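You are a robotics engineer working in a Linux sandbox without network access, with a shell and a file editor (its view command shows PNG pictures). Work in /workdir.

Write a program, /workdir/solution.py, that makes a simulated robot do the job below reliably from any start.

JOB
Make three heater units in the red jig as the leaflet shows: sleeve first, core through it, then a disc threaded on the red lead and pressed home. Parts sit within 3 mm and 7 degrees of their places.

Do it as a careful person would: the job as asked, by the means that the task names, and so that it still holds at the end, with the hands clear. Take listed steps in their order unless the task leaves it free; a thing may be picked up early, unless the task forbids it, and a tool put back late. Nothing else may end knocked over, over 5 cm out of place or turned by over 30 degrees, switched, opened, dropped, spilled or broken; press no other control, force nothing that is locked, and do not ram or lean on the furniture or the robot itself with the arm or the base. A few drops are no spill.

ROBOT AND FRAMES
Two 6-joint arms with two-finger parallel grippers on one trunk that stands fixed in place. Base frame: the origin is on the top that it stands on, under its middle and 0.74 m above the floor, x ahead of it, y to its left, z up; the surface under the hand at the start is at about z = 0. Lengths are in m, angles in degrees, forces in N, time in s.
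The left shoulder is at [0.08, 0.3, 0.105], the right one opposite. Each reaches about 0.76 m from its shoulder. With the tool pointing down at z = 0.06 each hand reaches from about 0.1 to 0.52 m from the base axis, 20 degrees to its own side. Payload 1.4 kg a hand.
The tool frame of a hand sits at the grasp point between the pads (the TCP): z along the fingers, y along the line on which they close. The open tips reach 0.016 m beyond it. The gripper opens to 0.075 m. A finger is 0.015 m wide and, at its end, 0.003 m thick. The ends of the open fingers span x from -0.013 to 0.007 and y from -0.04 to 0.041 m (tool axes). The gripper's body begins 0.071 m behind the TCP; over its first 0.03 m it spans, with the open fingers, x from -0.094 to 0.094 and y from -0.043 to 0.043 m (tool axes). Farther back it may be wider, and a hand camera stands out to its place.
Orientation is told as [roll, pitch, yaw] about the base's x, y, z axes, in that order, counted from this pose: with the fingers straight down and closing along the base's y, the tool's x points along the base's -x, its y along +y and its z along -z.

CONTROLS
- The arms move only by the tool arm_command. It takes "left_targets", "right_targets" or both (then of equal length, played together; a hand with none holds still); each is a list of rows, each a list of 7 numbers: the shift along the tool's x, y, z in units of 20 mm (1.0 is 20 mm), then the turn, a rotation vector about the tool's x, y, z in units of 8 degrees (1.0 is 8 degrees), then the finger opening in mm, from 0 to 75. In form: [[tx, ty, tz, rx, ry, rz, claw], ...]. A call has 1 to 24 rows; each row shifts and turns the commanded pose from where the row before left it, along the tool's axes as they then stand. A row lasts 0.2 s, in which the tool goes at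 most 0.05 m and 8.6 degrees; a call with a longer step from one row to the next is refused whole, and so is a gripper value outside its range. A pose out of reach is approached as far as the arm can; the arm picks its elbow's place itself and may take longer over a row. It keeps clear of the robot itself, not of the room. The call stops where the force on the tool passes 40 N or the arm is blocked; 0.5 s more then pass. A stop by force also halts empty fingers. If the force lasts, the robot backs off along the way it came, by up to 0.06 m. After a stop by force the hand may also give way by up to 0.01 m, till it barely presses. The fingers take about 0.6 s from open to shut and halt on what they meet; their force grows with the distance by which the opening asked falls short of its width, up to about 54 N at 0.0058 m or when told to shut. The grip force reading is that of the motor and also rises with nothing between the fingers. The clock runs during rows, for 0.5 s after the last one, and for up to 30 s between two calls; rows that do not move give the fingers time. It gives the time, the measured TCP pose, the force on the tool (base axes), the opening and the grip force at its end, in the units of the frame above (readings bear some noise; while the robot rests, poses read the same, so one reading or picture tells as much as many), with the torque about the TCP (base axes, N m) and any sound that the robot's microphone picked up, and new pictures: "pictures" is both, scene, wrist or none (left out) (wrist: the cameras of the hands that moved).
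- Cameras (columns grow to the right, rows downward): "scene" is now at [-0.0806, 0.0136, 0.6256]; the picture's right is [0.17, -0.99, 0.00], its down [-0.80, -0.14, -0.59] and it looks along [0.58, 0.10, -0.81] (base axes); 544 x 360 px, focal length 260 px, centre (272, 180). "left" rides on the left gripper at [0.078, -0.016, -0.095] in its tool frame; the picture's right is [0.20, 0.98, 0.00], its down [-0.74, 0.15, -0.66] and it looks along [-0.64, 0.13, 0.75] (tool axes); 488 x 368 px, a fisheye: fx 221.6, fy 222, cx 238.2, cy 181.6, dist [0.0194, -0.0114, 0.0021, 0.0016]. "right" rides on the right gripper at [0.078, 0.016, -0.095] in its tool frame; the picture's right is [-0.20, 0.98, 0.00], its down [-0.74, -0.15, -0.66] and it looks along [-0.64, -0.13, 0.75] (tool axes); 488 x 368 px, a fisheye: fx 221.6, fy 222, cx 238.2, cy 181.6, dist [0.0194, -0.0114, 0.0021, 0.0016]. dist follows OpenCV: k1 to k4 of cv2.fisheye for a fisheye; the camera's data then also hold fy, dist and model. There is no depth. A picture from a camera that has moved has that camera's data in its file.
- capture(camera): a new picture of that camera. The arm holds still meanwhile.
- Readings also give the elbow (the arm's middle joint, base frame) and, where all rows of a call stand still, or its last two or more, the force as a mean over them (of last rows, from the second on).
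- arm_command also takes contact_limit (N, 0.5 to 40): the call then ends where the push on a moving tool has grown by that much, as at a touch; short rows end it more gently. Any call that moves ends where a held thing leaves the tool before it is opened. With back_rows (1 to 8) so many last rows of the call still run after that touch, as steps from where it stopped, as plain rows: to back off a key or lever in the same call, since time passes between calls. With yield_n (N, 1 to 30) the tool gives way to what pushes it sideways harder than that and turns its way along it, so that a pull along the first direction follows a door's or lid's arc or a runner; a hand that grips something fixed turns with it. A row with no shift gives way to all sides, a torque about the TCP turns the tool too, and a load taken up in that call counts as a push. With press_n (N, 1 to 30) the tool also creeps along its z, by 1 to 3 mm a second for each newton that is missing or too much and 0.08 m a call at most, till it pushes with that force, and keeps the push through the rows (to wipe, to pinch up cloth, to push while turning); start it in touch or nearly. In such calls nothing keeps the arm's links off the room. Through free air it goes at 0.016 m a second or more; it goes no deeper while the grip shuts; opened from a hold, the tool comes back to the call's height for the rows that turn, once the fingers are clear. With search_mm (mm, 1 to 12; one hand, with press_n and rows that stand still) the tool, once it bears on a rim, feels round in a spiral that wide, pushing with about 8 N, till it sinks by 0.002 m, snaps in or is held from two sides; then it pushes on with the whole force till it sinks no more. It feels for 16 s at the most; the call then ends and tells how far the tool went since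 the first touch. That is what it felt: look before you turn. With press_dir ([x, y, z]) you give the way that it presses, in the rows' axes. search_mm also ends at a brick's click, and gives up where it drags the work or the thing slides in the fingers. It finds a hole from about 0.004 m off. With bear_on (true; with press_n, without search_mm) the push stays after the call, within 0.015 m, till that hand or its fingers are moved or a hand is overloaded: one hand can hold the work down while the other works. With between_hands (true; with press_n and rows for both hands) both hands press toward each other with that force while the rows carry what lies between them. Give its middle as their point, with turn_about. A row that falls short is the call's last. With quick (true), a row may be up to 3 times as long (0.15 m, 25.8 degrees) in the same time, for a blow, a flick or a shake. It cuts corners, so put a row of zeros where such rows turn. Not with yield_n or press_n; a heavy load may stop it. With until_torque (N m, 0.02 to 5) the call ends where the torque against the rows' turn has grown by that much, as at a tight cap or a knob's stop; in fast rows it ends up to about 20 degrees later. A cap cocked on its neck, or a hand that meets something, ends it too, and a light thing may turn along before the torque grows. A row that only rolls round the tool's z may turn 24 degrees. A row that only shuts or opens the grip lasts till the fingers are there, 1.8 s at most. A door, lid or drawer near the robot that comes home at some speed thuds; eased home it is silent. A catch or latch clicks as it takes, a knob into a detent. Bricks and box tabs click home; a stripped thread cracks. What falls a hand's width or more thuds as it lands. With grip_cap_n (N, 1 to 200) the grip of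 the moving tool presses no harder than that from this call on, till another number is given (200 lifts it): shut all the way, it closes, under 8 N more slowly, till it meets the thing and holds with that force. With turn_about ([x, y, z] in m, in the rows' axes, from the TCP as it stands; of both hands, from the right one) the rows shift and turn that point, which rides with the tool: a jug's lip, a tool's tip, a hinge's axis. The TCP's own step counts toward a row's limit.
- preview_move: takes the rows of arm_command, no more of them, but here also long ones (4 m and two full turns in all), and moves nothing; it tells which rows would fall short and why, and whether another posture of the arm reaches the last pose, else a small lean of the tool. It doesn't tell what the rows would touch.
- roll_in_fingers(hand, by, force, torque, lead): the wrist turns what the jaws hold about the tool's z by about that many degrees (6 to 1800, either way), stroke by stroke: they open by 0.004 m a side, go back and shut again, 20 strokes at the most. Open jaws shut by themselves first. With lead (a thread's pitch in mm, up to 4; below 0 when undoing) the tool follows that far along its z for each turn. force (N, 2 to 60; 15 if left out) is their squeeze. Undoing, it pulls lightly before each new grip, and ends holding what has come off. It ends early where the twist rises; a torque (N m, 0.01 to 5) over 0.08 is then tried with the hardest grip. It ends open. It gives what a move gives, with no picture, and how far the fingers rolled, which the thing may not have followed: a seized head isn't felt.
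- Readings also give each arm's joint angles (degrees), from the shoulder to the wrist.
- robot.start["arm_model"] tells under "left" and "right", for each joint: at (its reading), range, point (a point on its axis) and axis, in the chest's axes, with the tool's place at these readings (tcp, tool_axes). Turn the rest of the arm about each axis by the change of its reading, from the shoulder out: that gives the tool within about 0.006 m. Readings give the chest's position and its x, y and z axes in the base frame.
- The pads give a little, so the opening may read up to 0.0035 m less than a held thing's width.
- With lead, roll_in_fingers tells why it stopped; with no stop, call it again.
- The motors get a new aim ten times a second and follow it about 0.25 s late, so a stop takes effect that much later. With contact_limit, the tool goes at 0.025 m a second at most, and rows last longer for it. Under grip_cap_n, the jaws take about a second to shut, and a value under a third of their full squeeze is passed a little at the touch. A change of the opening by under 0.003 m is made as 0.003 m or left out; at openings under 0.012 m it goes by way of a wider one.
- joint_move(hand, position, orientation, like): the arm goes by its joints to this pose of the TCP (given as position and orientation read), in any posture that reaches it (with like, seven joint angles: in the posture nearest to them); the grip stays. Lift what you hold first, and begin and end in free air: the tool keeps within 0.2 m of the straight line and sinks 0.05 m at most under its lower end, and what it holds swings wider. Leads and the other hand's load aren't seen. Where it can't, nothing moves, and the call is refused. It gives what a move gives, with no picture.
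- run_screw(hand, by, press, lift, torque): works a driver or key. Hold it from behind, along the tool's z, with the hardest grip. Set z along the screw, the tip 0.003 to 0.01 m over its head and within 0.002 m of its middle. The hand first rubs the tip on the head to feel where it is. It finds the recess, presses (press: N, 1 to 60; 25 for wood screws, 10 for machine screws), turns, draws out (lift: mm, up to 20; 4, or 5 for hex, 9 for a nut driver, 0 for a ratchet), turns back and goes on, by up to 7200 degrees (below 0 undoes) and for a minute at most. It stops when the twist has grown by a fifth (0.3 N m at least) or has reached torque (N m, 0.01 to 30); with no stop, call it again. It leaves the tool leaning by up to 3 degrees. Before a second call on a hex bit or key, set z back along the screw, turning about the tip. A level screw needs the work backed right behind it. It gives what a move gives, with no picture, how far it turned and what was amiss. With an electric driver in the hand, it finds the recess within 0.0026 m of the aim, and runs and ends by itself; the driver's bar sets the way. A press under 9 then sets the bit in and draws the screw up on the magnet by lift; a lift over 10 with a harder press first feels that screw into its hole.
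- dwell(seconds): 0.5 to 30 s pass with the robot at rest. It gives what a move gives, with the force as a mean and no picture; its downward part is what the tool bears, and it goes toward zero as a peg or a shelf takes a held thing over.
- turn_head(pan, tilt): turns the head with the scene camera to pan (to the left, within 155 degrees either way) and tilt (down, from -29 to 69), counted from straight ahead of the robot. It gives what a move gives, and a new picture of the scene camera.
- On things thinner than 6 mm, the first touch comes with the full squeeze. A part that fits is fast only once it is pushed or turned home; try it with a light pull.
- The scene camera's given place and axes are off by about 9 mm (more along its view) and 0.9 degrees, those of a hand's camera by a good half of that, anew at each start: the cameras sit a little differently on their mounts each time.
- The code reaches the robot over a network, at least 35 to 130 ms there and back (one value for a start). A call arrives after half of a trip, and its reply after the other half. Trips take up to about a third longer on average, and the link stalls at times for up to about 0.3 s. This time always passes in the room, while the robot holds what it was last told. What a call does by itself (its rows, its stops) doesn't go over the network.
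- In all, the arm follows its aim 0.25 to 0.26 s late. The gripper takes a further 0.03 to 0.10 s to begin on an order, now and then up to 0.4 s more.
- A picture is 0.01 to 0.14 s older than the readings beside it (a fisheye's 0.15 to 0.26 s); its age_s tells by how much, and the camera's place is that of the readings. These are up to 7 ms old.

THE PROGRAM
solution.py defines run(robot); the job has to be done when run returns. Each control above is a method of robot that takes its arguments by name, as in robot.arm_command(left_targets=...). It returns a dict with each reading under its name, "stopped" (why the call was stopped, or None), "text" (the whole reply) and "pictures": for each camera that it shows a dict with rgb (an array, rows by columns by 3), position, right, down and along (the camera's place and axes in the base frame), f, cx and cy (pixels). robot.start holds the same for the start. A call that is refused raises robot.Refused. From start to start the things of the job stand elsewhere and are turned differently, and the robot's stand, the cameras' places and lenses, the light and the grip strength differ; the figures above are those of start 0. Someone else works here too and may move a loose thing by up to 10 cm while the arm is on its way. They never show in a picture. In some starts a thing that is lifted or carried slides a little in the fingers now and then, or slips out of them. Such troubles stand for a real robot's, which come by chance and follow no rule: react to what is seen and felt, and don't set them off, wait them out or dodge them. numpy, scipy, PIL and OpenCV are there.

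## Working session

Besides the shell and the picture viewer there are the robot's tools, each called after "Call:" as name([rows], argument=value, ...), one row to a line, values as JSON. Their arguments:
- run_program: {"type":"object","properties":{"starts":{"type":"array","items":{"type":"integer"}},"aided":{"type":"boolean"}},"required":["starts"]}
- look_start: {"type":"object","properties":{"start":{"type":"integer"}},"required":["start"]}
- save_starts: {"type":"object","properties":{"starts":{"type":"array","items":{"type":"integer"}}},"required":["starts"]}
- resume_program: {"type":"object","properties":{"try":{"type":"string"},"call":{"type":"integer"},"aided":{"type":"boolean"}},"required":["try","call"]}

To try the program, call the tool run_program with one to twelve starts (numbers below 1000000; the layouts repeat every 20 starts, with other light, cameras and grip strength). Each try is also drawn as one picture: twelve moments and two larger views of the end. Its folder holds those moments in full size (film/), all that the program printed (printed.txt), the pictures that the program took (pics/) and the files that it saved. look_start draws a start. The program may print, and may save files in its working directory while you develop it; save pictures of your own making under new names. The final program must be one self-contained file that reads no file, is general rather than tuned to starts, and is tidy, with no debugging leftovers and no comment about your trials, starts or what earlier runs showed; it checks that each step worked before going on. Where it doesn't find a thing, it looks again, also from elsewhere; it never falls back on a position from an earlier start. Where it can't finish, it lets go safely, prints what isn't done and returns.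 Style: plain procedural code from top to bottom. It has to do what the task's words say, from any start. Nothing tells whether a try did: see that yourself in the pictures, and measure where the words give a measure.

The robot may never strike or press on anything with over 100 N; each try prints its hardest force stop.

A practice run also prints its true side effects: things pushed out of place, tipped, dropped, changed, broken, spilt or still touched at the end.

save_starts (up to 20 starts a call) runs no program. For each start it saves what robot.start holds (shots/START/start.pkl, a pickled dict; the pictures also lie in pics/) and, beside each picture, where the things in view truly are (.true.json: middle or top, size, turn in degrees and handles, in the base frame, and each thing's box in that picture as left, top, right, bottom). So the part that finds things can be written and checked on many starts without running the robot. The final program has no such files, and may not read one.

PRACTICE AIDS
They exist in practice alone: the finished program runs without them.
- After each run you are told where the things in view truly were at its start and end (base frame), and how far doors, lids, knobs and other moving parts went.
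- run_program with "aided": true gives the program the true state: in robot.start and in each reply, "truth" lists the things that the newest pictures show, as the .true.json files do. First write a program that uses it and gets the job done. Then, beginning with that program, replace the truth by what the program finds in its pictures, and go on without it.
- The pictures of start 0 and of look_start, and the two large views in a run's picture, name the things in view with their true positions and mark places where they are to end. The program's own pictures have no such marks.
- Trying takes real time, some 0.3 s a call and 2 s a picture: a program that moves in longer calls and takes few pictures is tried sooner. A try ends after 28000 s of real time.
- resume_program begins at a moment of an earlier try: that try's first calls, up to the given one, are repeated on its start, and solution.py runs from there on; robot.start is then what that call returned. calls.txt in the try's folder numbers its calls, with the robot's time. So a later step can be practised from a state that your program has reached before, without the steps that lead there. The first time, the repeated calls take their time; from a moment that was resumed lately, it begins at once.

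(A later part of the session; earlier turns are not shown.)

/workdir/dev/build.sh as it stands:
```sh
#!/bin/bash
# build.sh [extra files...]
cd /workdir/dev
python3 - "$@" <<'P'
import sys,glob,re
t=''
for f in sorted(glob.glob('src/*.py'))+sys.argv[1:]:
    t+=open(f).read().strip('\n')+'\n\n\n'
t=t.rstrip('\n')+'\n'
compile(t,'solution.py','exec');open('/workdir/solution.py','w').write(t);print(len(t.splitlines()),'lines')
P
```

```bash
cd /workdir/dev; cat > margins.py <<'EOF'
import re,glob,sys,numpy as np,collections
np.set_printoptions(precision=2,suppress=True,linewidth=200)
M=collections.defaultdict(list);tries=collections.Counter()
for f in sorted(glob.glob(f'/workdir/runs/{sys.argv[1]}_*/log.txt')):
    ctx=[];best={};n=0
    for l in open(f):
        m=re.search(r' ([<>]) (\w+)(?: (sleeve|core|disc)\b)?',l)
        if m and m.group(1)=='>': ctx.append(m.group(2)+' '+(m.group(3) or ''))
        if m and m.group(1)=='<' and m.group(2) in('pick','set_in','is_seated') and ('False' in l): print(f[14:-8],l.strip()[:80])
        if 'INSERT' in l: n+=1
        m=re.search(r'fit pic(\d+) (\w+) .* sh (\S+) seen (\S+)',l)
        if m:
            top=next((c for c in ctx[::-1]),'');k=(top if m.group(2)!='block_shape' else top.split()[0]+('' if 'set_in' in top or 'is_seated' in top else ' '+' '.join(top.split()[1:])),m.group(2),m.group(1),len(best) if m.group(2) in('sleeve','core','disc') else 0)
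            best[k]=max(best.get(k,0),float(m.group(3)))
    for k,v in best.items(): M[k[:2]].append(v)
    tries[n]+=1
for k,v in sorted(M.items()): print(k,len(v),np.percentile(v,[0,2,10,50]))
print('inserts per run',dict(tries))
EOF
python margins.py 049; ./build.sh; cp ../solution.py final_050.py; md5sum ../solution.py; awk 'length>120' ../solution.py | wc -l
```

```text
('find_mount ', 'fingers_outline') 24 [0.91 0.92 0.93 0.94]
('is_seated', 'block_shape') 110 [0.68 0.7  0.75 0.86]
('is_seated core', 'core') 36 [0.8  0.83 0.86 0.91]
('is_seated disc', 'disc') 38 [0.74 0.75 0.79 0.85]
('is_seated sleeve', 'sleeve') 36 [0.82 0.85 0.89 0.93]
('pick core', 'block_shape') 132 [0.56 0.58 0.64 0.77]
('pick core', 'core') 37 [0.72 0.74 0.78 0.85]
('pick disc', 'disc') 166 [0.68 0.7  0.72 0.81]
('pick sleeve', 'block_shape') 127 [0.53 0.56 0.68 0.77]
('pick sleeve', 'sleeve') 37 [0.09 0.54 0.75 0.87]
('set_in', 'block_shape') 652 [0.7  0.74 0.79 0.86]
('set_in core', 'end_shape') 37 [0.63 0.64 0.72 0.95]
('set_in core', 'sleeve') 37 [0.86 0.87 0.89 0.93]
('set_in disc', 'core') 36 [0.8  0.83 0.86 0.91]
('set_in disc', 'disc') 36 [0.61 0.65 0.69 0.79]
('set_in sleeve', 'end_shape') 37 [0.81 0.85 0.9  0.96]
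('survey ', 'block_shape') 38 [0.66 0.67 0.73 0.84]
('survey ', 'core') 39 [0.66 0.68 0.73 0.79]
('survey ', 'disc') 45 [0.29 0.34 0.41 0.87]
('survey ', 'sleeve') 39 [0.63 0.64 0.69 0.8 ]
inserts per run {9: 10, 10: 2}
1655 lines
5c259205f811feaabd912dc3f62155c0  ../solution.py
0
```

Call:
run_program(starts=[750100,750201,750302,750403,750504,750605,750706,750807,750908,751009,751110,751211])

```text
start 750100: the program ran to its end; ended at 609 s after 631 calls; force stops 0; side effects: none; picture: runs/050_start750100/film.png
truly, at the start (base frame, m): large sleeve middle [0.334, -0.19, 0.019], turned -123.0 degrees; large core middle [0.476, -0.094, 0.047], turned -120.0 degrees; large sleeve middle [0.306, -0.234, 0.019], turned -123.0 degrees; large core middle [0.454, -0.141, 0.047], turned -111.0 degrees; large sleeve middle [0.278, -0.278, 0.019], turned -123.0 degrees; large core middle [0.435, -0.189, 0.047], turned -102.0 degrees; large disc middle [0.296, 0.24, 0.008], turned -66.0 degrees; large disc middle [0.356, 0.204, 0.008], turned -66.0 degrees; large disc middle [0.385, 0.27, 0.008], turned -66.0 degrees; shallow disc tray middle [0.348, 0.234, 0.008], turned -64.0 degrees; sleeve holder middle [0.306, -0.234, 0.008], turned -123.0 degrees; core holder middle [0.455, -0.142, 0.013], turned -113.0 degrees; small carton middle [0.697, 0.4, 0.05], turned -86.0 degrees; leaflet middle [0.64, -0.07, 0.133], turned -95.0 degrees; small carton middle [0.707, -0.42, 0.04], turned -93.0 degrees
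truly, at the end (base frame, m): large sleeve middle [0.327, -0.02, 0.031], turned -110.0 degrees; large core middle [0.326, -0.019, 0.046], turned -80.0 degrees; large sleeve middle [0.327, -0.075, 0.031], turned -124.0 degrees; large core middle [0.328, 0.036, 0.046], turned -180.0 degrees; large sleeve middle [0.327, 0.035, 0.031], turned -90.0 degrees; large core middle [0.326, -0.074, 0.046], turned -80.0 degrees; large disc middle [0.329, 0.037, 0.061], turned -64.0 degrees; large disc middle [0.326, -0.073, 0.061], turned -45.0 degrees; large disc middle [0.325, -0.019, 0.061], turned -56.0 degrees; sleeve holder middle [0.306, -0.235, 0.008], turned -123.0 degrees; shallow disc tray middle [0.349, 0.233, 0.008], turned -63.0 degrees; core holder middle [0.455, -0.142, 0.013], turned -113.0 degrees; small carton middle [0.697, 0.4, 0.05], turned -86.0 degrees; small carton middle [0.707, -0.42, 0.04], turned -93.0 degrees
Unit 1 is done.
Unit 2 is done.
Unit 3 is done.

start 750201: the program ran to its end; ended at 618 s after 640 calls; force stops 0; side effects: none; picture: runs/050_start750201/film.png
truly, at the start (base frame, m): large core middle [0.49, -0.063, 0.047], turned -87.0 degrees; large core middle [0.497, -0.114, 0.047], turned -78.0 degrees; large core middle [0.508, -0.165, 0.047], turned -69.0 degrees; large disc middle [0.28, 0.314, 0.008], turned -72.0 degrees; large disc middle [0.335, 0.271, 0.008], turned -72.0 degrees; large disc middle [0.371, 0.333, 0.008], turned -72.0 degrees; shallow disc tray middle [0.331, 0.301, 0.008], turned -70.0 degrees; core holder middle [0.498, -0.115, 0.013], turned -80.0 degrees; sleeve holder middle [0.2, -0.155, 0.008], turned -87.0 degrees; leaflet middle [0.662, 0.119, 0.133], turned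 -87.0 degrees; small carton middle [0.707, -0.32, 0.04], turned -93.0 degrees; small carton middle [0.697, 0.5, 0.05], turned -86.0 degrees
truly, at the end (base frame, m): large sleeve middle [0.327, 0.08, 0.031], turned -81.0 degrees; large core middle [0.326, 0.026, 0.046], turned -81.0 degrees; large sleeve middle [0.327, 0.025, 0.031], turned -82.0 degrees; large core middle [0.326, 0.135, 0.047], turned -80.0 degrees; large sleeve middle [0.327, 0.135, 0.031], turned -81.0 degrees; large core middle [0.327, 0.082, 0.046], turned -81.0 degrees; large disc middle [0.326, 0.027, 0.061], turned -70.0 degrees; large disc middle [0.325, 0.135, 0.061], turned -74.0 degrees; large disc middle [0.327, 0.082, 0.061], turned -83.0 degrees; shallow disc tray middle [0.331, 0.301, 0.008], turned -70.0 degrees; sleeve holder middle [0.2, -0.156, 0.008], turned -86.0 degrees; core holder middle [0.498, -0.115, 0.013], turned -80.0 degrees; small carton middle [0.697, 0.5, 0.05], turned -86.0 degrees; yellow tray middle [0.277, -0.835, 0.013], turned -90.0 degrees; small carton middle [0.707, -0.32, 0.04], turned -93.0 degrees
Unit 1 is done.
Unit 2 is done.
Unit 3 is done.

start 750302: the program ran to its end; ended at 611 s after 652 calls; force stops 0; side effects: none; picture: runs/050_start750302/film.png
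truly, at the start (base frame, m): large sleeve middle [0.368, -0.18, 0.019], turned -121.0 degrees; large core middle [0.48, -0.168, 0.047], turned -99.0 degrees; large sleeve middle [0.341, -0.225, 0.019], turned -121.0 degrees; large sleeve middle [0.315, -0.269, 0.019], turned -121.0 degrees; large core middle [0.477, -0.272, 0.047], turned -81.0 degrees; large disc middle [0.243, 0.231, 0.008], turned -86.0 degrees; large disc middle [0.287, 0.176, 0.008], turned -86.0 degrees; large disc middle [0.336, 0.228, 0.008], turned -86.0 degrees; sleeve holder middle [0.341, -0.225, 0.008], turned -121.0 degrees; core holder middle [0.478, -0.22, 0.013], turned -92.0 degrees; shallow disc tray middle [0.29, 0.207, 0.008], turned -84.0 degrees; small carton middle [0.697, 0.4, 0.05], turned -86.0 degrees; small carton middle [0.707, -0.42, 0.04], turned -93.0 degrees; leaflet middle [0.669, -0.062, 0.133], turned -87.0 degrees
truly, at the end (base frame, m): large sleeve middle [0.327, -0.075, 0.031], turned -90.0 degrees; large core middle [0.326, 0.036, 0.046], turned -90.0 degrees; large sleeve middle [0.327, -0.02, 0.031], turned -91.0 degrees; large core middle [0.326, -0.076, 0.046], turned -90.0 degrees; large sleeve middle [0.327, 0.035, 0.031], turned -90.0 degrees; large core middle [0.328, -0.021, 0.046], turned -90.0 degrees; large disc middle [0.328, -0.022, 0.061], turned -157.0 degrees; large disc middle [0.325, -0.077, 0.061], turned -136.0 degrees; large disc middle [0.325, 0.037, 0.061], turned -87.0 degrees; sleeve holder middle [0.341, -0.224, 0.008], turned -121.0 degrees; shallow disc tray middle [0.291, 0.205, 0.008], turned -83.0 degrees; core holder middle [0.478, -0.221, 0.013], turned -92.0 degrees; small carton middle [0.697, 0.4, 0.05], turned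 -86.0 degrees; small carton middle [0.707, -0.42, 0.04], turned -93.0 degrees
Unit 1 is done.
Unit 2 is done.
Unit 3 is done.

start 750403: the program ran to its end; ended at 612 s after 647 calls; force stops 0; side effects: none; picture: runs/050_start750403/film.png
truly, at the start (base frame, m): large core middle [0.375, 0.111, 0.047], turned -122.0 degrees; large core middle [0.351, 0.065, 0.047], turned -113.0 degrees; large core middle [0.331, 0.017, 0.047], turned -104.0 degrees; large disc middle [0.236, 0.41, 0.008], turned -117.0 degrees; large disc middle [0.244, 0.34, 0.008], turned -117.0 degrees; large disc middle [0.314, 0.359, 0.008], turned -117.0 degrees; shallow disc tray middle [0.263, 0.365, 0.008], turned -115.0 degrees; leaflet middle [0.531, 0.153, 0.133], turned -89.0 degrees; small carton middle [0.557, -0.22, 0.04], turned -93.0 degrees; core holder middle [0.352, 0.064, 0.013], turned -115.0 degrees; small carton middle [0.547, 0.6, 0.05], turned -86.0 degrees; sleeve holder middle [0.098, -0.108, 0.008], turned -86.0 degrees
truly, at the end (base frame, m): large sleeve middle [0.177, 0.235, 0.031], turned 12.0 degrees; large core middle [0.176, 0.235, 0.046], turned -79.0 degrees; large sleeve middle [0.177, 0.18, 0.031], turned -90.0 degrees; large core middle [0.178, 0.125, 0.047], turned -90.0 degrees; large sleeve middle [0.177, 0.125, 0.031], turned -90.0 degrees; large core middle [0.178, 0.18, 0.047], turned -90.0 degrees; large disc middle [0.178, 0.181, 0.061], turned -166.0 degrees; large disc middle [0.175, 0.234, 0.061], turned -87.0 degrees; large disc middle [0.179, 0.125, 0.061], turned -127.0 degrees; shallow disc tray middle [0.263, 0.365, 0.008], turned -115.0 degrees; small carton middle [0.557, -0.22, 0.04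], turned -93.0 degrees; yellow tray middle [0.127, -0.735, 0.013], turned -90.0 degrees; sleeve holder middle [0.099, -0.107, 0.008], turned -86.0 degrees; small carton middle [0.547, 0.6, 0.05], turned -86.0 degrees
Unit 1 is done.
Unit 2 is done.
Unit 3 is done.

start 750504: the program ran to its end; ended at 631 s after 665 calls; force stops 0; side effects: none; picture: runs/050_start750504/film.png
truly, at the start (base frame, m): large core middle [0.494, -0.065, 0.047], turned -105.0 degrees; large core middle [0.484, -0.116, 0.047], turned -96.0 degrees; large core middle [0.478, -0.167, 0.047], turned -87.0 degrees; large disc middle [0.225, 0.36, 0.008], turned -56.0 degrees; large disc middle [0.29, 0.334, 0.008], turned -56.0 degrees; large disc middle [0.307, 0.403, 0.008], turned -56.0 degrees; shallow disc tray middle [0.278, 0.362, 0.008], turned -54.0 degrees; core holder middle [0.485, -0.117, 0.013], turned -98.0 degrees; leaflet middle [0.656, 0.143, 0.133], turned -86.0 degrees; small carton middle [0.707, -0.32, 0.04], turned -93.0 degrees; sleeve holder middle [0.179, -0.059, 0.008], turned -54.0 degrees; small carton middle [0.697, 0.5, 0.05], turned -86.0 degrees
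truly, at the end (base frame, m): large sleeve middle [0.327, 0.135, 0.031], turned -82.0 degrees; large core middle [0.328, 0.08, 0.047], turned -86.0 degrees; large sleeve middle [0.327, 0.025, 0.031], turned -83.0 degrees; large core middle [0.327, 0.137, 0.046], turned -80.0 degrees; large sleeve middle [0.327, 0.08, 0.031], turned -86.0 degrees; large core middle [0.328, 0.026, 0.046], turned -83.0 degrees; large disc middle [0.327, 0.137, 0.061], turned -115.0 degrees; large disc middle [0.328, 0.081, 0.061], turned -67.0 degrees; large disc middle [0.329, 0.026, 0.061], turned -75.0 degrees; shallow disc tray middle [0.278, 0.362, 0.008], turned -54.0 degrees; core holder middle [0.485, -0.117, 0.013], turned -98.0 degrees; sleeve holder middle [0.18, -0.059, 0.008], turned -54.0 degrees; small carton middle [0.697, 0.5, 0.05], turned -86.0 degrees; yellow tray middle [0.277, -0.835, 0.013], turned -90.0 degrees; small carton middle [0.707, -0.32, 0.04], turned -93.0 degrees
Unit 1 is done.
Unit 2 is done.
Unit 3 is done.

start 750605: the program ran to its end; ended at 663 s after 695 calls; force stops 0; side effects: none; picture: runs/050_start750605/film.png
truly, at the start (base frame, m): large core middle [0.365, 0.132, 0.047], turned -107.0 degrees; large core middle [0.354, 0.081, 0.047], turned -98.0 degrees; large core middle [0.347, 0.029, 0.047], turned -89.0 degrees; leaflet middle [0.52, 0.219, 0.133], turned -89.0 degrees; small carton middle [0.557, -0.17, 0.04], turned -93.0 degrees; core holder middle [0.355, 0.08, 0.013], turned -100.0 degrees; shallow disc tray middle [0.102, 0.504, 0.008], turned -91.0 degrees; small carton middle [0.547, 0.65, 0.05], turned -86.0 degrees; sleeve holder middle [0.103, 0.012, 0.008], turned -102.0 degrees
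truly, at the end (base frame, m): large sleeve middle [0.177, 0.175, 0.031], turned -90.0 degrees; large core middle [0.176, 0.286, 0.047], turned -61.0 degrees; large sleeve middle [0.177, 0.23, 0.031], turned -79.0 degrees; large core middle [0.175, 0.23, 0.046], turned -80.0 degrees; large sleeve middle [0.177, 0.285, 0.031], turned 9.0 degrees; large core middle [0.178, 0.174, 0.047], turned -90.0 degrees; large disc middle [0.176, 0.287, 0.061], turned -153.0 degrees; large disc middle [0.179, 0.174, 0.061], turned -123.0 degrees; large disc middle [0.175, 0.23, 0.061], turned -153.0 degrees; shallow disc tray middle [0.102, 0.504, 0.008], turned -91.0 degrees; yellow tray middle [0.127, -0.685, 0.013], turned -90.0 degrees; small carton middle [0.557, -0.17, 0.04], turned -93.0 degrees; small carton middle [0.547, 0.65, 0.05], turned -86.0 degrees; packet middle [0.177, -0.835, 0.015], turned -76.0 degrees
Unit 1 is done.
Unit 2 is done.
Unit 3 is done.

start 750706: the program ran to its end; ended at 679 s after 689 calls; force stops 0; side effects: none; picture: runs/050_start750706/film.png
truly, at the start (base frame, m): large core middle [0.521, -0.154, 0.047], turned -117.0 degrees; large sleeve middle [0.254, -0.212, 0.019], turned -86.0 degrees; large core middle [0.502, -0.202, 0.047], turned -108.0 degrees; large sleeve middle [0.257, -0.264, 0.019], turned -86.0 degrees; large core middle [0.486, -0.251, 0.047], turned -99.0 degrees; large disc middle [0.288, 0.208, 0.008], turned -66.0 degrees; large disc middle [0.348, 0.172, 0.008], turned -66.0 degrees; large disc middle [0.377, 0.237, 0.008], turned -66.0 degrees; shallow disc tray middle [0.341, 0.201, 0.008], turned -64.0 degrees; core holder middle [0.502, -0.203, 0.013], turned -110.0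 degrees; sleeve holder middle [0.254, -0.212, 0.008], turned -86.0 degrees; small carton middle [0.697, 0.4, 0.05], turned -86.0 degrees; small carton middle [0.707, -0.42, 0.04], turned -93.0 degrees; leaflet middle [0.673, -0.035, 0.133], turned -92.0 degrees
truly, at the end (base frame, m): large sleeve middle [0.327, -0.02, 0.031], turned -91.0 degrees; large core middle [0.328, -0.019, 0.046], turned -92.0 degrees; large sleeve middle [0.327, 0.035, 0.031], turned -90.0 degrees; large core middle [0.328, 0.036, 0.046], turned -90.0 degrees; large sleeve middle [0.327, -0.075, 0.031], turned -80.0 degrees; large core middle [0.328, -0.074, 0.046], turned -80.0 degrees; large disc middle [0.328, 0.037, 0.061], turned -59.0 degrees; large disc middle [0.328, -0.018, 0.061], turned -53.0 degrees; large disc middle [0.328, -0.073, 0.061], turned -56.0 degrees; sleeve holder middle [0.254, -0.212, 0.008], turned -87.0 degrees; shallow disc tray middle [0.34, 0.201, 0.008], turned -64.0 degrees; core holder middle [0.502, -0.203, 0.013], turned -110.0 degrees; small carton middle [0.697, 0.4, 0.05], turned -86.0 degrees; small carton middle [0.707, -0.42, 0.04], turned -93.0 degrees
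Unit 1 is done.
Unit 2 is done.
Unit 3 is done.

start 750807: the program ran to its end; ended at 621 s after 652 calls; force stops 0; side effects: none; picture: runs/050_start750807/film.png
truly, at the start (base frame, m): large core middle [0.434, -0.112, 0.047], turned -109.0 degrees; large core middle [0.422, -0.162, 0.047], turned -100.0 degrees; large core middle [0.413, -0.213, 0.047], turned -91.0 degrees; large disc middle [0.277, 0.333, 0.008], turned -110.0 degrees; large disc middle [0.295, 0.265, 0.008], turned -110.0 degrees; large disc middle [0.361, 0.293, 0.008], turned -110.0 degrees; shallow disc tray middle [0.309, 0.292, 0.008], turned -108.0 degrees; core holder middle [0.423, -0.163, 0.013], turned -102.0 degrees; sleeve holder middle [0.238, -0.17, 0.008], turned -108.0 degrees; leaflet middle [0.616, 0.148, 0.133], turned -91.0 degrees; small carton middle [0.707, -0.32, 0.04], turned -93.0 degrees; small carton middle [0.697, 0.5, 0.05], turned -86.0 degrees
truly, at the end (base frame, m): large sleeve middle [0.327, 0.135, 0.031], turned -77.0 degrees; large core middle [0.325, 0.024, 0.046], turned -84.0 degrees; large sleeve middle [0.327, 0.08, 0.031], turned -79.0 degrees; large core middle [0.325, 0.135, 0.046], turned 0.0 degrees; large sleeve middle [0.327, 0.025, 0.031], turned -84.0 degrees; large core middle [0.328, 0.081, 0.047], turned -79.0 degrees; large disc middle [0.325, 0.024, 0.061], turned -120.0 degrees; large disc middle [0.325, 0.135, 0.061], turned -114.0 degrees; large disc middle [0.328, 0.081, 0.061], turned -109.0 degrees; shallow disc tray middle [0.31, 0.292, 0.008], turned -108.0 degrees; sleeve holder middle [0.238, -0.17, 0.008], turned -108.0 degrees; core holder middle [0.423, -0.163, 0.013], turned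 -102.0 degrees; small carton middle [0.697, 0.5, 0.05], turned -86.0 degrees; yellow tray middle [0.277, -0.835, 0.013], turned -90.0 degrees; leaflet middle [0.616, 0.148, 0.133], turned -91.0 degrees
Unit 1 is done.
Unit 2 is done.
Unit 3 is done.

start 750908: the program ran to its end; ended at 649 s after 612 calls; force stops 0; side effects: none; picture: runs/050_start750908/film.png
truly, at the start (base frame, m): large core middle [0.369, 0.117, 0.047], turned -98.0 degrees; large core middle [0.366, 0.066, 0.047], turned -89.0 degrees; large core middle [0.367, 0.014, 0.047], turned -80.0 degrees; large disc middle [0.237, 0.537, 0.008], turned -120.0 degrees; large disc middle [0.242, 0.467, 0.008], turned -120.0 degrees; large disc middle [0.312, 0.482, 0.008], turned -120.0 degrees; leaflet middle [0.526, 0.214, 0.133], turned -85.0 degrees; core holder middle [0.367, 0.065, 0.013], turned -91.0 degrees; small carton middle [0.607, -0.17, 0.04], turned -93.0 degrees; shallow disc tray middle [0.262, 0.49, 0.008], turned -118.0 degrees; sleeve holder middle [0.16, 0.015, 0.008], turned -74.0 degrees; small carton middle [0.597, 0.65, 0.05], turned -86.0 degrees
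truly, at the end (base frame, m): large sleeve middle [0.227, 0.175, 0.031], turned -46.0 degrees; large core middle [0.227, 0.176, 0.047], turned -91.0 degrees; large sleeve middle [0.227, 0.23, 0.031], turned 57.0 degrees; large core middle [0.226, 0.231, 0.046], turned -81.0 degrees; large sleeve middle [0.227, 0.285, 0.031], turned 85.0 degrees; large core middle [0.227, 0.286, 0.047], turned -80.0 degrees; large disc middle [0.226, 0.232, 0.061], turned 179.0 degrees; large disc middle [0.227, 0.177, 0.061], turned -171.0 degrees; large disc middle [0.227, 0.287, 0.061], turned 168.0 degrees; shallow disc tray middle [0.262, 0.49, 0.008], turned -118.0 degrees; yellow tray middle [0.177, -0.685, 0.013], turned -90.0 degrees; small carton middle [0.607, -0.17, 0.04], turned -93.0 degrees; packet middle [0.227, -0.835, 0.015], turned -76.0 degrees; small carton middle [0.597, 0.65, 0.05], turned -86.0 degrees
Unit 1 is done.
Unit 2 is done.
Unit 3 is done.

start 751009: the program ran to its end; ended at 847 s after 877 calls; force stops 0; side effects: none; picture: runs/050_start751009/film.png
truly, at the start (base frame, m): large core middle [0.419, 0.019, 0.047], turned -101.0 degrees; large core middle [0.413, -0.032, 0.047], turned -92.0 degrees; large core middle [0.411, -0.084, 0.047], turned -83.0 degrees; large disc middle [0.2, 0.373, 0.008], turned -73.0 degrees; large disc middle [0.255, 0.329, 0.008], turned -73.0 degrees; large disc middle [0.292, 0.39, 0.008], turned -73.0 degrees; shallow disc tray middle [0.252, 0.359, 0.008], turned -71.0 degrees; leaflet middle [0.651, 0.209, 0.133], turned -89.0 degrees; core holder middle [0.414, -0.033, 0.013], turned -94.0 degrees; small carton middle [0.707, -0.22, 0.04], turned -93.0 degrees; sleeve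 holder middle [0.21, -0.051, 0.008], turned -120.0 degrees; small carton middle [0.697, 0.6, 0.05], turned -86.0 degrees
truly, at the end (base frame, m): large sleeve middle [0.327, 0.235, 0.031], turned -90.0 degrees; large core middle [0.326, 0.126, 0.046], turned -90.0 degrees; large sleeve middle [0.327, 0.18, 0.031], turned -91.0 degrees; large core middle [0.327, 0.179, 0.047], turned -90.0 degrees; large sleeve middle [0.327, 0.125, 0.031], turned -90.0 degrees; large core middle [0.327, 0.234, 0.047], turned -90.0 degrees; large disc middle [0.328, 0.178, 0.061], turned -27.0 degrees; large disc middle [0.328, 0.233, 0.061], turned -112.0 degrees; large disc middle [0.325, 0.127, 0.061], turned -92.0 degrees; shallow disc tray middle [0.251, 0.359, 0.008], turned -71.0 degrees; yellow tray middle [0.277, -0.735, 0.013], turned -90.0 degrees; sleeve holder middle [0.21, -0.05, 0.008], turned -120.0 degrees; core holder middle [0.414, -0.033, 0.013], turned -94.0 degrees
Unit 1 is done.
Unit 2 is done.
Unit 3 is done.

start 751110: the program ran to its end; ended at 721 s after 685 calls; force stops 0; side effects: none; picture: runs/050_start751110/film.png
truly, at the start (base frame, m): large sleeve middle [0.303, -0.124, 0.019], turned -91.0 degrees; large core middle [0.472, -0.051, 0.047], turned -106.0 degrees; large sleeve middle [0.301, -0.176, 0.019], turned -91.0 degrees; large core middle [0.463, -0.102, 0.047], turned -97.0 degrees; large sleeve middle [0.3, -0.228, 0.019], turned -91.0 degrees; large core middle [0.456, -0.154, 0.047], turned -88.0 degrees; large disc middle [0.215, 0.378, 0.008], turned -80.0 degrees; large disc middle [0.264, 0.327, 0.008], turned -80.0 degrees; large disc middle [0.309, 0.383, 0.008], turned -80.0 degrees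; shallow disc tray middle [0.264, 0.357, 0.008], turned -78.0 degrees; sleeve holder middle [0.301, -0.176, 0.008], turned -91.0 degrees; core holder middle [0.463, -0.103, 0.013], turned -99.0 degrees; small carton middle [0.707, -0.32, 0.04], turned -93.0 degrees; leaflet middle [0.641, 0.026, 0.133], turned -88.0 degrees; small carton middle [0.697, 0.5, 0.05], turned -86.0 degrees
truly, at the end (base frame, m): large sleeve middle [0.327, 0.025, 0.031], turned -75.0 degrees; large core middle [0.328, 0.134, 0.047], turned -95.0 degrees; large sleeve middle [0.327, 0.135, 0.031], turned -66.0 degrees; large core middle [0.326, 0.081, 0.046], turned -90.0 degrees; large sleeve middle [0.327, 0.08, 0.031], turned -89.0 degrees; large core middle [0.327, 0.027, 0.046], turned -75.0 degrees; large disc middle [0.327, 0.027, 0.061], turned -74.0 degrees; large disc middle [0.325, 0.081, 0.061], turned -107.0 degrees; large disc middle [0.328, 0.134, 0.061], turned -109.0 degrees; shallow disc tray middle [0.264, 0.358, 0.008], turned -78.0 degrees; sleeve holder middle [0.301, -0.176, 0.008], turned -91.0 degrees; core holder middle [0.463, -0.103, 0.013], turned -99.0 degrees; small carton middle [0.697, 0.5, 0.05], turned -86.0 degrees; yellow tray middle [0.277, -0.835, 0.013], turned -90.0 degrees; small carton middle [0.707, -0.32, 0.04], turned -93.0 degrees
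Unit 1 is done.
Unit 2 is done.
Unit 3 is done.

start 751211: the program ran to its end; ended at 674 s after 675 calls; force stops 0; side effects: none; picture: runs/050_start751211/film.png
truly, at the start (base frame, m): large core middle [0.425, 0.028, 0.047], turned -97.0 degrees; large core middle [0.423, -0.024, 0.047], turned -88.0 degrees; large core middle [0.425, -0.076, 0.047], turned -79.0 degrees; large disc middle [0.263, 0.427, 0.008], turned -118.0 degrees; large disc middle [0.272, 0.357, 0.008], turned -118.0 degrees; large disc middle [0.341, 0.375, 0.008], turned -118.0 degrees; shallow disc tray middle [0.29, 0.381, 0.008], turned -116.0 degrees; leaflet middle [0.578, 0.212, 0.133], turned -90.0 degrees; small carton middle [0.607, -0.22, 0.04], turned -93.0 degrees; core holder middle [0.424, -0.025, 0.013], turned -90.0 degrees; small carton middle [0.597, 0.6, 0.05], turned -86.0 degrees; sleeve holder middle [0.152, 0.041, 0.008], turned -57.0 degrees
truly, at the end (base frame, m): large sleeve middle [0.227, 0.235, 0.031], turned 76.0 degrees; large core middle [0.225, 0.235, 0.046], turned -105.0 degrees; large sleeve middle [0.227, 0.18, 0.031], turned 59.0 degrees; large core middle [0.226, 0.18, 0.047], turned -90.0 degrees; large sleeve middle [0.227, 0.125, 0.031], turned 57.0 degrees; large core middle [0.228, 0.126, 0.047], turned -76.0 degrees; large disc middle [0.229, 0.126, 0.061], turned -97.0 degrees; large disc middle [0.225, 0.235, 0.061], turned -146.0 degrees; large disc middle [0.225, 0.18, 0.061], turned -136.0 degrees; shallow disc tray middle [0.29, 0.381, 0.008], turned -116.0 degrees; yellow tray middle [0.177, -0.735, 0.013], turned -90.0 degrees; small carton middle [0.607, -0.22, 0.04], turned -93.0 degrees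; small carton middle [0.597, 0.6, 0.05], turned -86.0 degrees
Unit 1 is done.
Unit 2 is done.
Unit 3 is done.
```

```bash
cd /workdir; md5sum solution.py dev/final_050.py; ls; ls -d */050* 2>/dev/null | head -20; cat dev/path.py
```

```text
5c259205f811feaabd912dc3f62155c0  solution.py
5c259205f811feaabd912dc3f62155c0  dev/final_050.py
__pycache__
dev
pics
runs
shots
solution.py
start0
v
runs/050_start750100
runs/050_start750201
runs/050_start750302
runs/050_start750403
runs/050_start750504
runs/050_start750605
runs/050_start750706
runs/050_start750807
runs/050_start750908
runs/050_start751009
runs/050_start751110
runs/050_start751211
"path.py RUN [a b]: where the hand was at each picture, from the pictures' json (works for final builds)"
import glob,json,numpy as np,sys
sys.path.insert(0,'/workdir/dev');import final_037 as S
from scipy.spatial.transform import Rotation as R
def eye(f):
    d=json.load(open(f));return S.frame(R.from_matrix(np.c_[d['right'],d['down'],d['along']]).as_matrix(),d['position'])
P=f'/workdir/runs/{sys.argv[1]}/pics/';a,b=map(int,sys.argv[2:4]) if len(sys.argv)>2 else (0,9999)
M={h:S.inverse(S.frame(S.FINGERS_DOWN,[0.398,s*0.298,0.131]))@eye(P+f'000_{h}.json') for h,s in(('left',1),('right',-1))}
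last=None;out=[]
for f in sorted(glob.glob(P+'*t.json'),key=lambda f:int(f.split('/')[-1].split('_')[0])):
    n,h=f.split('/')[-1][:-5].split('_');n=int(n)
    if a<=n<=b:
        T=eye(f)@S.inverse(M[h]);ang=R.from_matrix(T[:3,:3]@S.FINGERS_DOWN).as_euler('ZYX',degrees=True);p=T[:3,3]*1e3
        if len(sys.argv)>2 or last is None or np.linalg.norm(p[:2]-last[:2])>30: out.append('%d%s(%.0f,%.0f,%.0f|%.0f,%.0f)'%(n,h[0].upper(),*p,ang[0],-ang[1]));last=p
print(' '.join(out))
```

```bash
cd /workdir/dev; python path.py 050_start751009; echo; python path.py 050_start750908; echo; cat ../runs/050_start751009/printed.txt; ls ../runs/050_start751009
```

```text
0L(398,298,131|0,-0) 0R(398,-298,131|0,-0) 1L(398,298,131|-0,0) 2R(398,-298,131|0,0) 7L(279,449,195|10,57) 14R(290,-450,190|-10,58) 25L(307,199,151|-23,18) 34R(202,-68,142|59,18) 38R(389,-45,141|38,16) 49L(189,-93,94|-38,22) 66L(318,126,113|-8,22) 124L(198,-56,108|-37,22) 136L(318,178,118|-8,22) 193L(225,-10,106|-37,22) 209L(319,236,116|-8,23) 255L(403,-88,127|-1,31) 272L(314,233,146|3,34) 328L(403,-39,137|6,25) 342L(321,179,149|2,27) 404L(406,15,137|-10,27) 416L(315,124,149|3,29) 471L(247,362,152|17,19) 476L(201,380,81|20,-7) 506L(323,234,154|51,-10) 697L(241,-2,101|5,-9) 712L(243,370,153|21,16) 718R(225,-27,140|89,17) 731L(286,401,79|21,20) 757L(317,126,148|2,18) 800L(246,10,92|-60,23) 826L(313,176,154|2,22) 866L(252,340,79|31,18) 892L(316,234,156|-8,18)

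0L(398,298,131|0,-0) 0R(398,-298,131|0,-0) 1L(398,298,131|-0,0) 2R(398,-298,131|0,0) 7L(280,448,196|10,58) 14R(289,-450,189|-11,57) 24L(243,227,152|-22,9) 33R(151,-11,141|72,18) 42L(334,92,151|-37,20) 49L(177,-19,100|-134,22) 63L(219,277,113|20,21) 117L(132,56,102|-24,21) 128L(218,175,114|-11,22) 187L(156,9,98|-136,21) 200L(218,224,116|-1,20) 245L(358,8,133|12,11) 259L(221,280,150|9,14) 322L(356,59,133|1,27) 332L(215,229,149|9,26) 388L(356,113,137|-6,26) 402L(210,171,151|-0,28) 455L(254,463,154|40,20) 458L(224,498,152|86,19) 463L(308,492,81|70,11) 495L(221,280,156|-1,11) 531L(233,476,82|50,23) 558L(216,175,153|-0,22) 597L(231,548,81|60,23) 622L(213,223,152|-1,22)

Unit 1 is done.
Unit 2 is done.
Unit 3 is done.
calls.txt
film
film.png
pics
printed.txt
solution.py
```

```bash
cd /workdir/dev; cat src/k_run.py; cat src/i_set.py
```

```text
# ---------------------------------------------------------------- the job

def add_part(kind, holes, setbacks):
    """Fetches one part and fits it at one of these holes. Returns False if there is none to be had."""
    if len(STOCK[kind]) < len(holes):
        take_stock(kind)
    if len(STOCK[kind]) < (len(holes) if setbacks else 1) and setbacks < 9:
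        STOCK[kind] += find_stray(kind)
    grip = choose_grip(kind, holes)
    if grip is None:
        return False
    hand, held = grip["hand"], pick(kind, grip)
    if held is None:
        TROUBLES.append((hand, at_source(kind, grip, grip["source"])))
        STOCK[kind] = []
        return True
    if "hole" not in grip:
        lay_down(kind, grip, held, holes)
        return True
    home = set_in(kind, grip, held)
    if not home and holding(hand, kind):
        TROUBLES.append((hand, at_seat(kind, grip)))
        lay_down(kind, grip, held, holes)
        return True
    let_go(hand, kind)
    if kind == "core":
        TURNS[grip["hole"]] = grip["set"][0] - bearing(PLACES["jig"][:3, 0])
    if (kind != "disc" or home or press_loose_disc(grip)) and is_seated(kind, grip):
        UNITS[grip["hole"]] += 1
    return True


def make_units():
    for hand in HANDS:
        if not find_mount(hand):
            print(f"The {hand} camera doesn't make out its fingers; its given place has to do.")
    if not find_things():
        print("The jig, the holders or the tray can't be found.")
        return
    for count, kind in enumerate(KINDS):
        for attempt in range(14):
            holes = [hole for hole in range(3) if UNITS[hole] == count]
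            if not holes or not add_part(kind, holes, setbacks=attempt - UNITS.count(count + 1)):
                break
    use(None)


def give_up():
    """Sets a part that is still held down on whatever is under it."""
    for hand, kind in itertools.product(HANDS, KINDS):
        if HANDS[hand]["opening"] == 0 and holding(hand, kind):
            HANDS[hand]["aim"] = reading(hand)
            lower(hand, reading(hand)[2, 3], 3 * MM)
            let_go(hand, kind)


def run(robot):
    for record in (PLACES, TURNS, TROUBLES):
        record.clear()
    LINK.update(robot=robot, reply=robot.start, heard="")
    GAINS.update({camera: white_balance(make_view(picture)) for camera, picture in robot.start["pictures"].items()})
    UNITS[:] = [0, 0, 0]
    STOCK.update(sleeve=[], core=[], disc=[])
    for hand, side in (("left", 1), ("right", -1)):
        HANDS[hand] = {"base": np.array([0.06, 0.3 * side, 0.0]), "aim": reading(hand), "busy": True,
                       "opening": 0.075, "tilt": np.eye(3), "lag": np.zeros(3),
                       "mount": inverse(reading(hand)) @ take_picture(hand)["eye"]}
    try:
        make_units()
    except robot.Refused as refusal:
        print("The robot refused to go on:", refusal)
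        give_up()
    for hole, count in enumerate(UNITS):
        print(f"Unit {hole + 1} " + ("is done." if count == 3 else f"lacks: {', '.join(list(KINDS)[count:])}."))
# ---------------------------------------------------------------- fitting a part

# Where each try aims, ahead of and beside the place that the camera gives, in units of the part's play.
# A part that was swung upright sits a little forward in the fingers.
TRIES = np.array([[0, 0, 0], [0, 0, 0], [-1, 0, 0], [1, 0, 0], [0, 1, 0], [0, -1, 0], [-2, 0, 0], [2, 0, 0]])
TRIES_RAISED = np.array([[-0.7, 0, 0], [-1.7, 0, 0], [0.4, 0, 0]])


def see_seated(view, kind, hole, slack=0.2):
    """Fits a part at its seat in the jig, with this much doubt in mm about its height."""
    seat = KINDS[kind]["seat"]
    sunk = {"sleeve": MM - seat, "core": PIN_LENGTH, "disc": 0.0}[kind]
    lean = 2.5 if kind == "disc" else 1.2
    doubt = spread((0.5, 0.5, slack), (lean, lean, 12 if kind == "core" else 1))
    guess = socket("jig", hole, seat) @ frame(about_z(TURNS.get(hole, 0.0)))
    return see_part(view, kind, guess, doubt, sunk, pivot=-seat)


def find_mouth(view, kind, hole):
    """Where the part's lower end has to go in, in the jig's frame."""
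    mouth = socket("jig", hole, KINDS[kind]["seat"] + KINDS[kind]["depth"])[:3, 3]
    if kind != "sleeve":
        below, length = ("sleeve", SLEEVE_LENGTH) if kind == "core" else ("core", CORE_LENGTH)
        pose, report = see_seated(view, below, hole)
        if report["share"] > 0.5:
            mouth = apply(pose, length * UP)
    return apply(inverse(PLACES["jig"]), mouth)


def over(grip, held, place, by=0.0):
    """The tool's pose that holds the part upright with its lower end at this place of the jig, plus by."""
    axes = hand_axes(*grip["set"])
    turn = turn_onto(axes @ held[:3, 2], UP) @ axes
    return frame(turn, apply(PLACES["jig"], place) + by - turn @ held[:3, 3])


def look_at_jig(hand):
    view = look(hand)
    sight_block(hand, view, "jig", close=True)
    return view


def see_held_disc(view, held):
    """The disc's pose in the tool frame as this picture shows it."""
    pose, report = see_part(view, "disc", view["tool"] @ held, spread((0.4, 0.6, 2), (1.5, 6, 1)), pivot=5 * MM)
    return inverse(view["tool"]) @ pose if report["share"] > 0.5 else held


def see_touching(view, kind, held):
    """The pose in the tool frame of a sleeve or core whose lower end touches the jig's top."""
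    part = view["tool"] @ held
    seen, report = fit([view], end_shape(kind), part, spread((0.01, 1.2, 4), (1, 0.01, 0.01)), blurs=(3, 2, 1.5, 1))
    if report["share"] < 0.45:
        return held
    found = frame(part[:3, :3], along_ray(view, seen, seen[:3, 3], PLACES["jig"][2, 3] - 0.3 * MM)[:3, 3])
    pinch = apply(inverse(found) @ part, pinch_height(kind) * UP)
    swung = pinch[0] - np.clip(pinch[0], -5 * MM, 5 * MM)
    lean = see_lean(view, kind, found, np.degrees(np.arctan2(swung, pinch[2])))
    if abs(lean) > (8.0 if kind == "sleeve" else 2.0):
        found = found @ frame(about_y(lean))
    return inverse(view["tool"]) @ found


def feel_held(kind, grip, held, mouth):
    """Touches a sleeve or core down beside its hole. There one picture tells just where its end is."""
    hand, aside = grip["hand"], PLACES["jig"][:3, :3].T @ about_z(grip["set"][0])[:, 1]
    spot = (mouth + 0.013 * aside * (-1 if aside @ mouth > 0 else 1)) * [1, 1, 0]
    move(hand, over(grip, held, spot, (mouth[2] + 0.010) * UP), stride=0.012)
    move(hand, over(grip, held, spot, 0.007 * UP), stride=0.008)
    if lower(hand, 0.018):
        held = see_touching(look_at_jig(hand), kind, held)
    rise(hand, mouth[2] + 0.010)
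    return held


def insert(kind, grip, held, mouth, offset):
    """One try at the mouth. Returns the height over the jig's top that the part's lower end gets down to."""
    hand = grip["hand"]
    move(hand, over(grip, held, mouth, offset + 0.010 * UP), stride=0.012)
    for gap in (0.005, 0.003, 0.003, 0.003):
        settle(hand, over(grip, held, mouth, offset + gap * UP))
        look_at_jig(hand)
        if gap < 0.004 and apart(tool_pose(hand), over(grip, held, mouth, offset)) < 0.6 * MM:
            break
    if holding(hand, kind) and not lower(hand, 0.009, limit=5.0):
        lower(hand, KINDS[kind]["depth"], 2.5 * MM, 8.0)
    return apply(inverse(PLACES["jig"]) @ look_at_jig(hand)["tool"], held[:3, 3])[2]


def hover(grip, held, mouth):
    """Holds the part well above the mouth until two pictures agree on the jig. Returns the last one, or None."""
    hand = grip["hand"]
    for _ in range(4):
        before, view = PLACES["jig"], look(hand)
        if sight_block(hand, view, "jig") and np.linalg.norm((PLACES["jig"] - before)[:3, 3]) < 3 * MM:
            return view
        settle(hand, within_reach(hand, over(grip, held, mouth, 0.025 * UP)), within=2 * MM)
    return None


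def press_home(hand):
    """Pushes the held disc down its lead. Returns True once it has snapped home."""
    for _ in range(12):
        if "snap" in LINK["heard"] or not command(hand, [shifted(HANDS[hand]["aim"], -2 * MM * UP)]):
            break
    return "snap" in LINK["heard"]


def set_in(kind, grip, held):
    """Puts the held part in. Returns True once a disc has snapped home, or another part is well into its hole."""
    hand, hole, facts = grip["hand"], grip["hole"], KINDS[kind]
    mouth = apply(inverse(PLACES["jig"]), socket("jig", hole, facts["seat"] + facts["depth"])[:3, 3])
    LINK["heard"] = ""
    if not travel(hand, over(grip, held, mouth, 0.032 * UP)):
        return False
    raised, picked = is_lying(grip["source"]), held
    for count, offset in enumerate(facts["play"] * (TRIES_RAISED if raised else TRIES)):
        view = hover(grip, held, mouth)
        if view is None or not holding(hand, kind):
            return False
        mouth = find_mouth(view, kind, hole)
        if kind == "disc":
            held = see_held_disc(view, held)
        elif not raised:
            held = feel_held(kind, grip, held, mouth)
            # A lean is hard to see between the fingers, so every other try goes by how the part was picked.
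            if count % 2:
                held = frame(picked[:3, :3], held[:3, 3])
        height = insert(kind, grip, held, mouth, about_z(grip["set"][0]) @ offset)
        if not holding(hand, kind):
            return "snap" in LINK["heard"]
        if kind == "disc" and ("snap" in LINK["heard"] or height < facts["seat"] + 0.010 and press_home(hand)):
            return True
        if kind != "disc" and height < -0.006:
            return True
        rise(hand, mouth[2] - height + 0.028)
        if kind == "disc" and height < facts["seat"] + 0.010:
            break
    return False


def press_loose_disc(grip):
    """If the disc has slipped onto its lead, the fingertips press it home. Returns True once it has snapped."""
    hand = grip["hand"]
    travel(hand, at_seat("disc", grip, 0.05))
    view = look(hand)
    if not sight_block(hand, view, "jig"):
        return False
    if refind(view, "disc", socket("jig", grip["hole"], KINDS["disc"]["seat"] + 3 * MM), (5.5, 5.5, 3)) is None:
        return False
    set_fingers(hand, 0.014)
    settle(hand, at_seat("disc", grip, DISC_HEIGHT + 0.014), within=MM)
    home = lower(hand, 0.02) and press_home(hand)
    rise(hand, 0.06)
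    return home


def let_go(hand, kind):
    move(hand, tool_pose(hand))
    set_fingers(hand, KINDS[kind]["opening"])
    rise(hand, 0.06)


def place_to_lay(kind, grip, held, holes):
    """A block's name, a spot on its top and the tool's pose there. A lying part is to be easy to swing up again."""
    hand, source = grip["hand"], grip["source"]
    names, along, turns = zip(*itertools.product(("sleeve holder", "core holder", "jig"),
                                                 np.arange(-0.065, 0.066, 0.013), np.arange(0.0, 360.0, 15.0)))
    spots = np.array([np.r_[apply(PLACES[name], [x, 0, 0])[:2], floor_on(name)] for name, x in zip(names, along)])
    moves = frame(about_z(np.array(turns)), spots)
    poses = moves @ shifted(at_source(kind, grip, source), -foot_of(kind, source))
    to_holes = np.min([apart(moves, socket("jig", hole)) for hole in range(3)], axis=0)
    costs = low_costs(hand, kind, poses) + 100.0 * (to_holes < 0.02)
    way = plan_raising(kind, holes, poses @ held, costs)["way"] if is_lying(source) else np.argmin(costs)
    return names[way], np.array([along[way], 0.0, 0.0]), shifted(poses[way], -spots[way])


def lay_down(kind, grip, held, holes):
    """Puts the held part down gently on top of a block."""
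    hand = grip["hand"]
    name, spot, pose = place_to_lay(kind, grip, held, holes)
    travel(hand, shifted(pose, apply(PLACES[name], spot) + 0.05 * UP))
    for height in (0.025, 0.008):
        sight_block(hand, look(hand), name)
        settle(hand, shifted(pose, apply(PLACES[name], spot) + height * UP), within=2 * MM)
    LINK["last seen"] = apply(PLACES[name], spot)
    if holding(hand, kind):
        lower(hand, 0.03, 2 * MM)
    let_go(hand, kind)


def is_seated(kind, grip):
    """Looks whether the part sits at its place, from where the hand is and then from other sides.

    Only a slanted view counts: from straight above, an empty hole looks like a sleeve.
    """
    hand, hole, height = grip["hand"], grip["hole"], KINDS[kind]["seat"]
    for turn in (0, 25, -25, 55, -55):
        if turn:
            travel(hand, at_seat(kind, dict(grip, set=(grip["set"][0] + turn, 15)), 0.06))
        view = look(hand)
        if sight_block(hand, view, "jig") and unit((view["eye"] - socket("jig", hole))[:3, 3])[2] < 0.94:
            pose, report = see_seated(view, kind, hole, 0.2 if kind == "disc" else 1.5)
            seat = socket("jig", hole, height)
            if report["share"] > 0.6 and abs(pose - seat)[2, 3] < 3 * MM and apart(pose, seat) < 5 * MM:
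                return True
    return False
```

```bash
cd /workdir/dev; python path.py 050_start751009 471 712; echo; cat raw.py; sed -n 1,12p ../runs/050_start751009/calls.txt | cut -c1-200; grep -n -i "stop\|snap" ../runs/050_start751009/calls.txt | cut -c1-160 | head -40
```

```text
471L(247,362,152|17,19) 476L(201,380,81|20,-7) 478L(199,380,49|20,-7) 488L(200,379,32|20,-7) 495L(199,378,32|20,-7) 501L(199,378,33|20,-7) 506L(323,234,154|51,-10) 508L(324,237,138|51,-8) 512L(330,245,116|49,-29) 519L(329,245,114|49,-29) 530L(326,242,106|50,-31) 532L(326,243,137|48,-28) 534L(330,246,137|46,-26) 538L(330,245,118|49,-31) 540L(330,245,115|50,-31) 546L(329,244,114|50,-31) 551L(330,245,114|50,-31) 563L(327,243,106|51,-33) 565L(328,245,136|47,-28) 567L(329,246,137|45,-26) 570L(329,243,119|49,-30) 575L(327,243,115|49,-30) 586L(326,241,106|50,-31) 588L(326,242,137|47,-28) 592L(330,246,119|49,-30) 594L(331,247,116|49,-30) 604L(329,246,109|49,-31) 606L(329,247,138|48,-28) 608L(328,246,139|46,-27) 614L(327,246,119|49,-29) 619L(326,247,116|49,-29) 632L(325,243,105|49,-31) 634L(325,246,136|48,-29) 638L(330,245,118|48,-30) 641L(330,243,116|48,-30) 653L(327,241,106|49,-31) 655L(328,241,139|48,-29) 658L(326,242,118|48,-29) 662L(326,242,114|48,-29) 672L(325,242,107|49,-30) 674L(324,242,136|48,-28) 681L(331,248,117|48,-29) 683L(331,249,115|49,-29) 692L(330,247,109|49,-30) 697L(241,-2,101|5,-9) 699L(245,-1,69|5,-12) 712L(243,370,153|21,16)

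"offline views from a final-build run (no debug data)"
from off import *
import json
def raw_view(run,n,hand='left',opening=0.030):
    P=f'/workdir/runs/{run}/pics/'
    def pic(n):
        d=json.load(open(P+f'{n:03d}_{hand}.json'));d['rgb']=cv2.imread(P+f'{n:03d}_{hand}.png')[:,:,::-1].copy();return make_view(d)
    s=1 if hand=='left' else -1
    M=inverse(frame(FINGERS_DOWN,[0.398,s*0.298,0.131]))@pic(0)['eye']
    v=pic(n);v['tool']=v['eye']@inverse(M)
    for side in(-1,1):
        c=finger_corners(side,opening);hide(v,v['tool'],c[[0,1,2,4,6]]);hide(v,v['tool'],c[2:])
    HANDS[hand]=dict(base=np.array([0.06,0.3*s,0]),tilt=np.eye(3))
    return v
def scene_views(run):
    out=[]
    for f in sorted(glob.glob(f'/workdir/runs/{run}/pics/*_scene.json')):
        d=json.load(open(f));d['rgb']=cv2.imread(f[:-5]+'.png')[:,:,::-1].copy();out.append(make_view(d))
    return out
1 0.1 s capture
2 0.2 s capture
3 0.3 s preview_move
4 5.7 s arm_command
5 7.1 s arm_command
6 7.2 s capture
7 8.8 s arm_command
8 8.9 s capture
9 9.3 s preview_move
10 14.7 s arm_command
11 16.1 s arm_command
12 16.2 s capture
```

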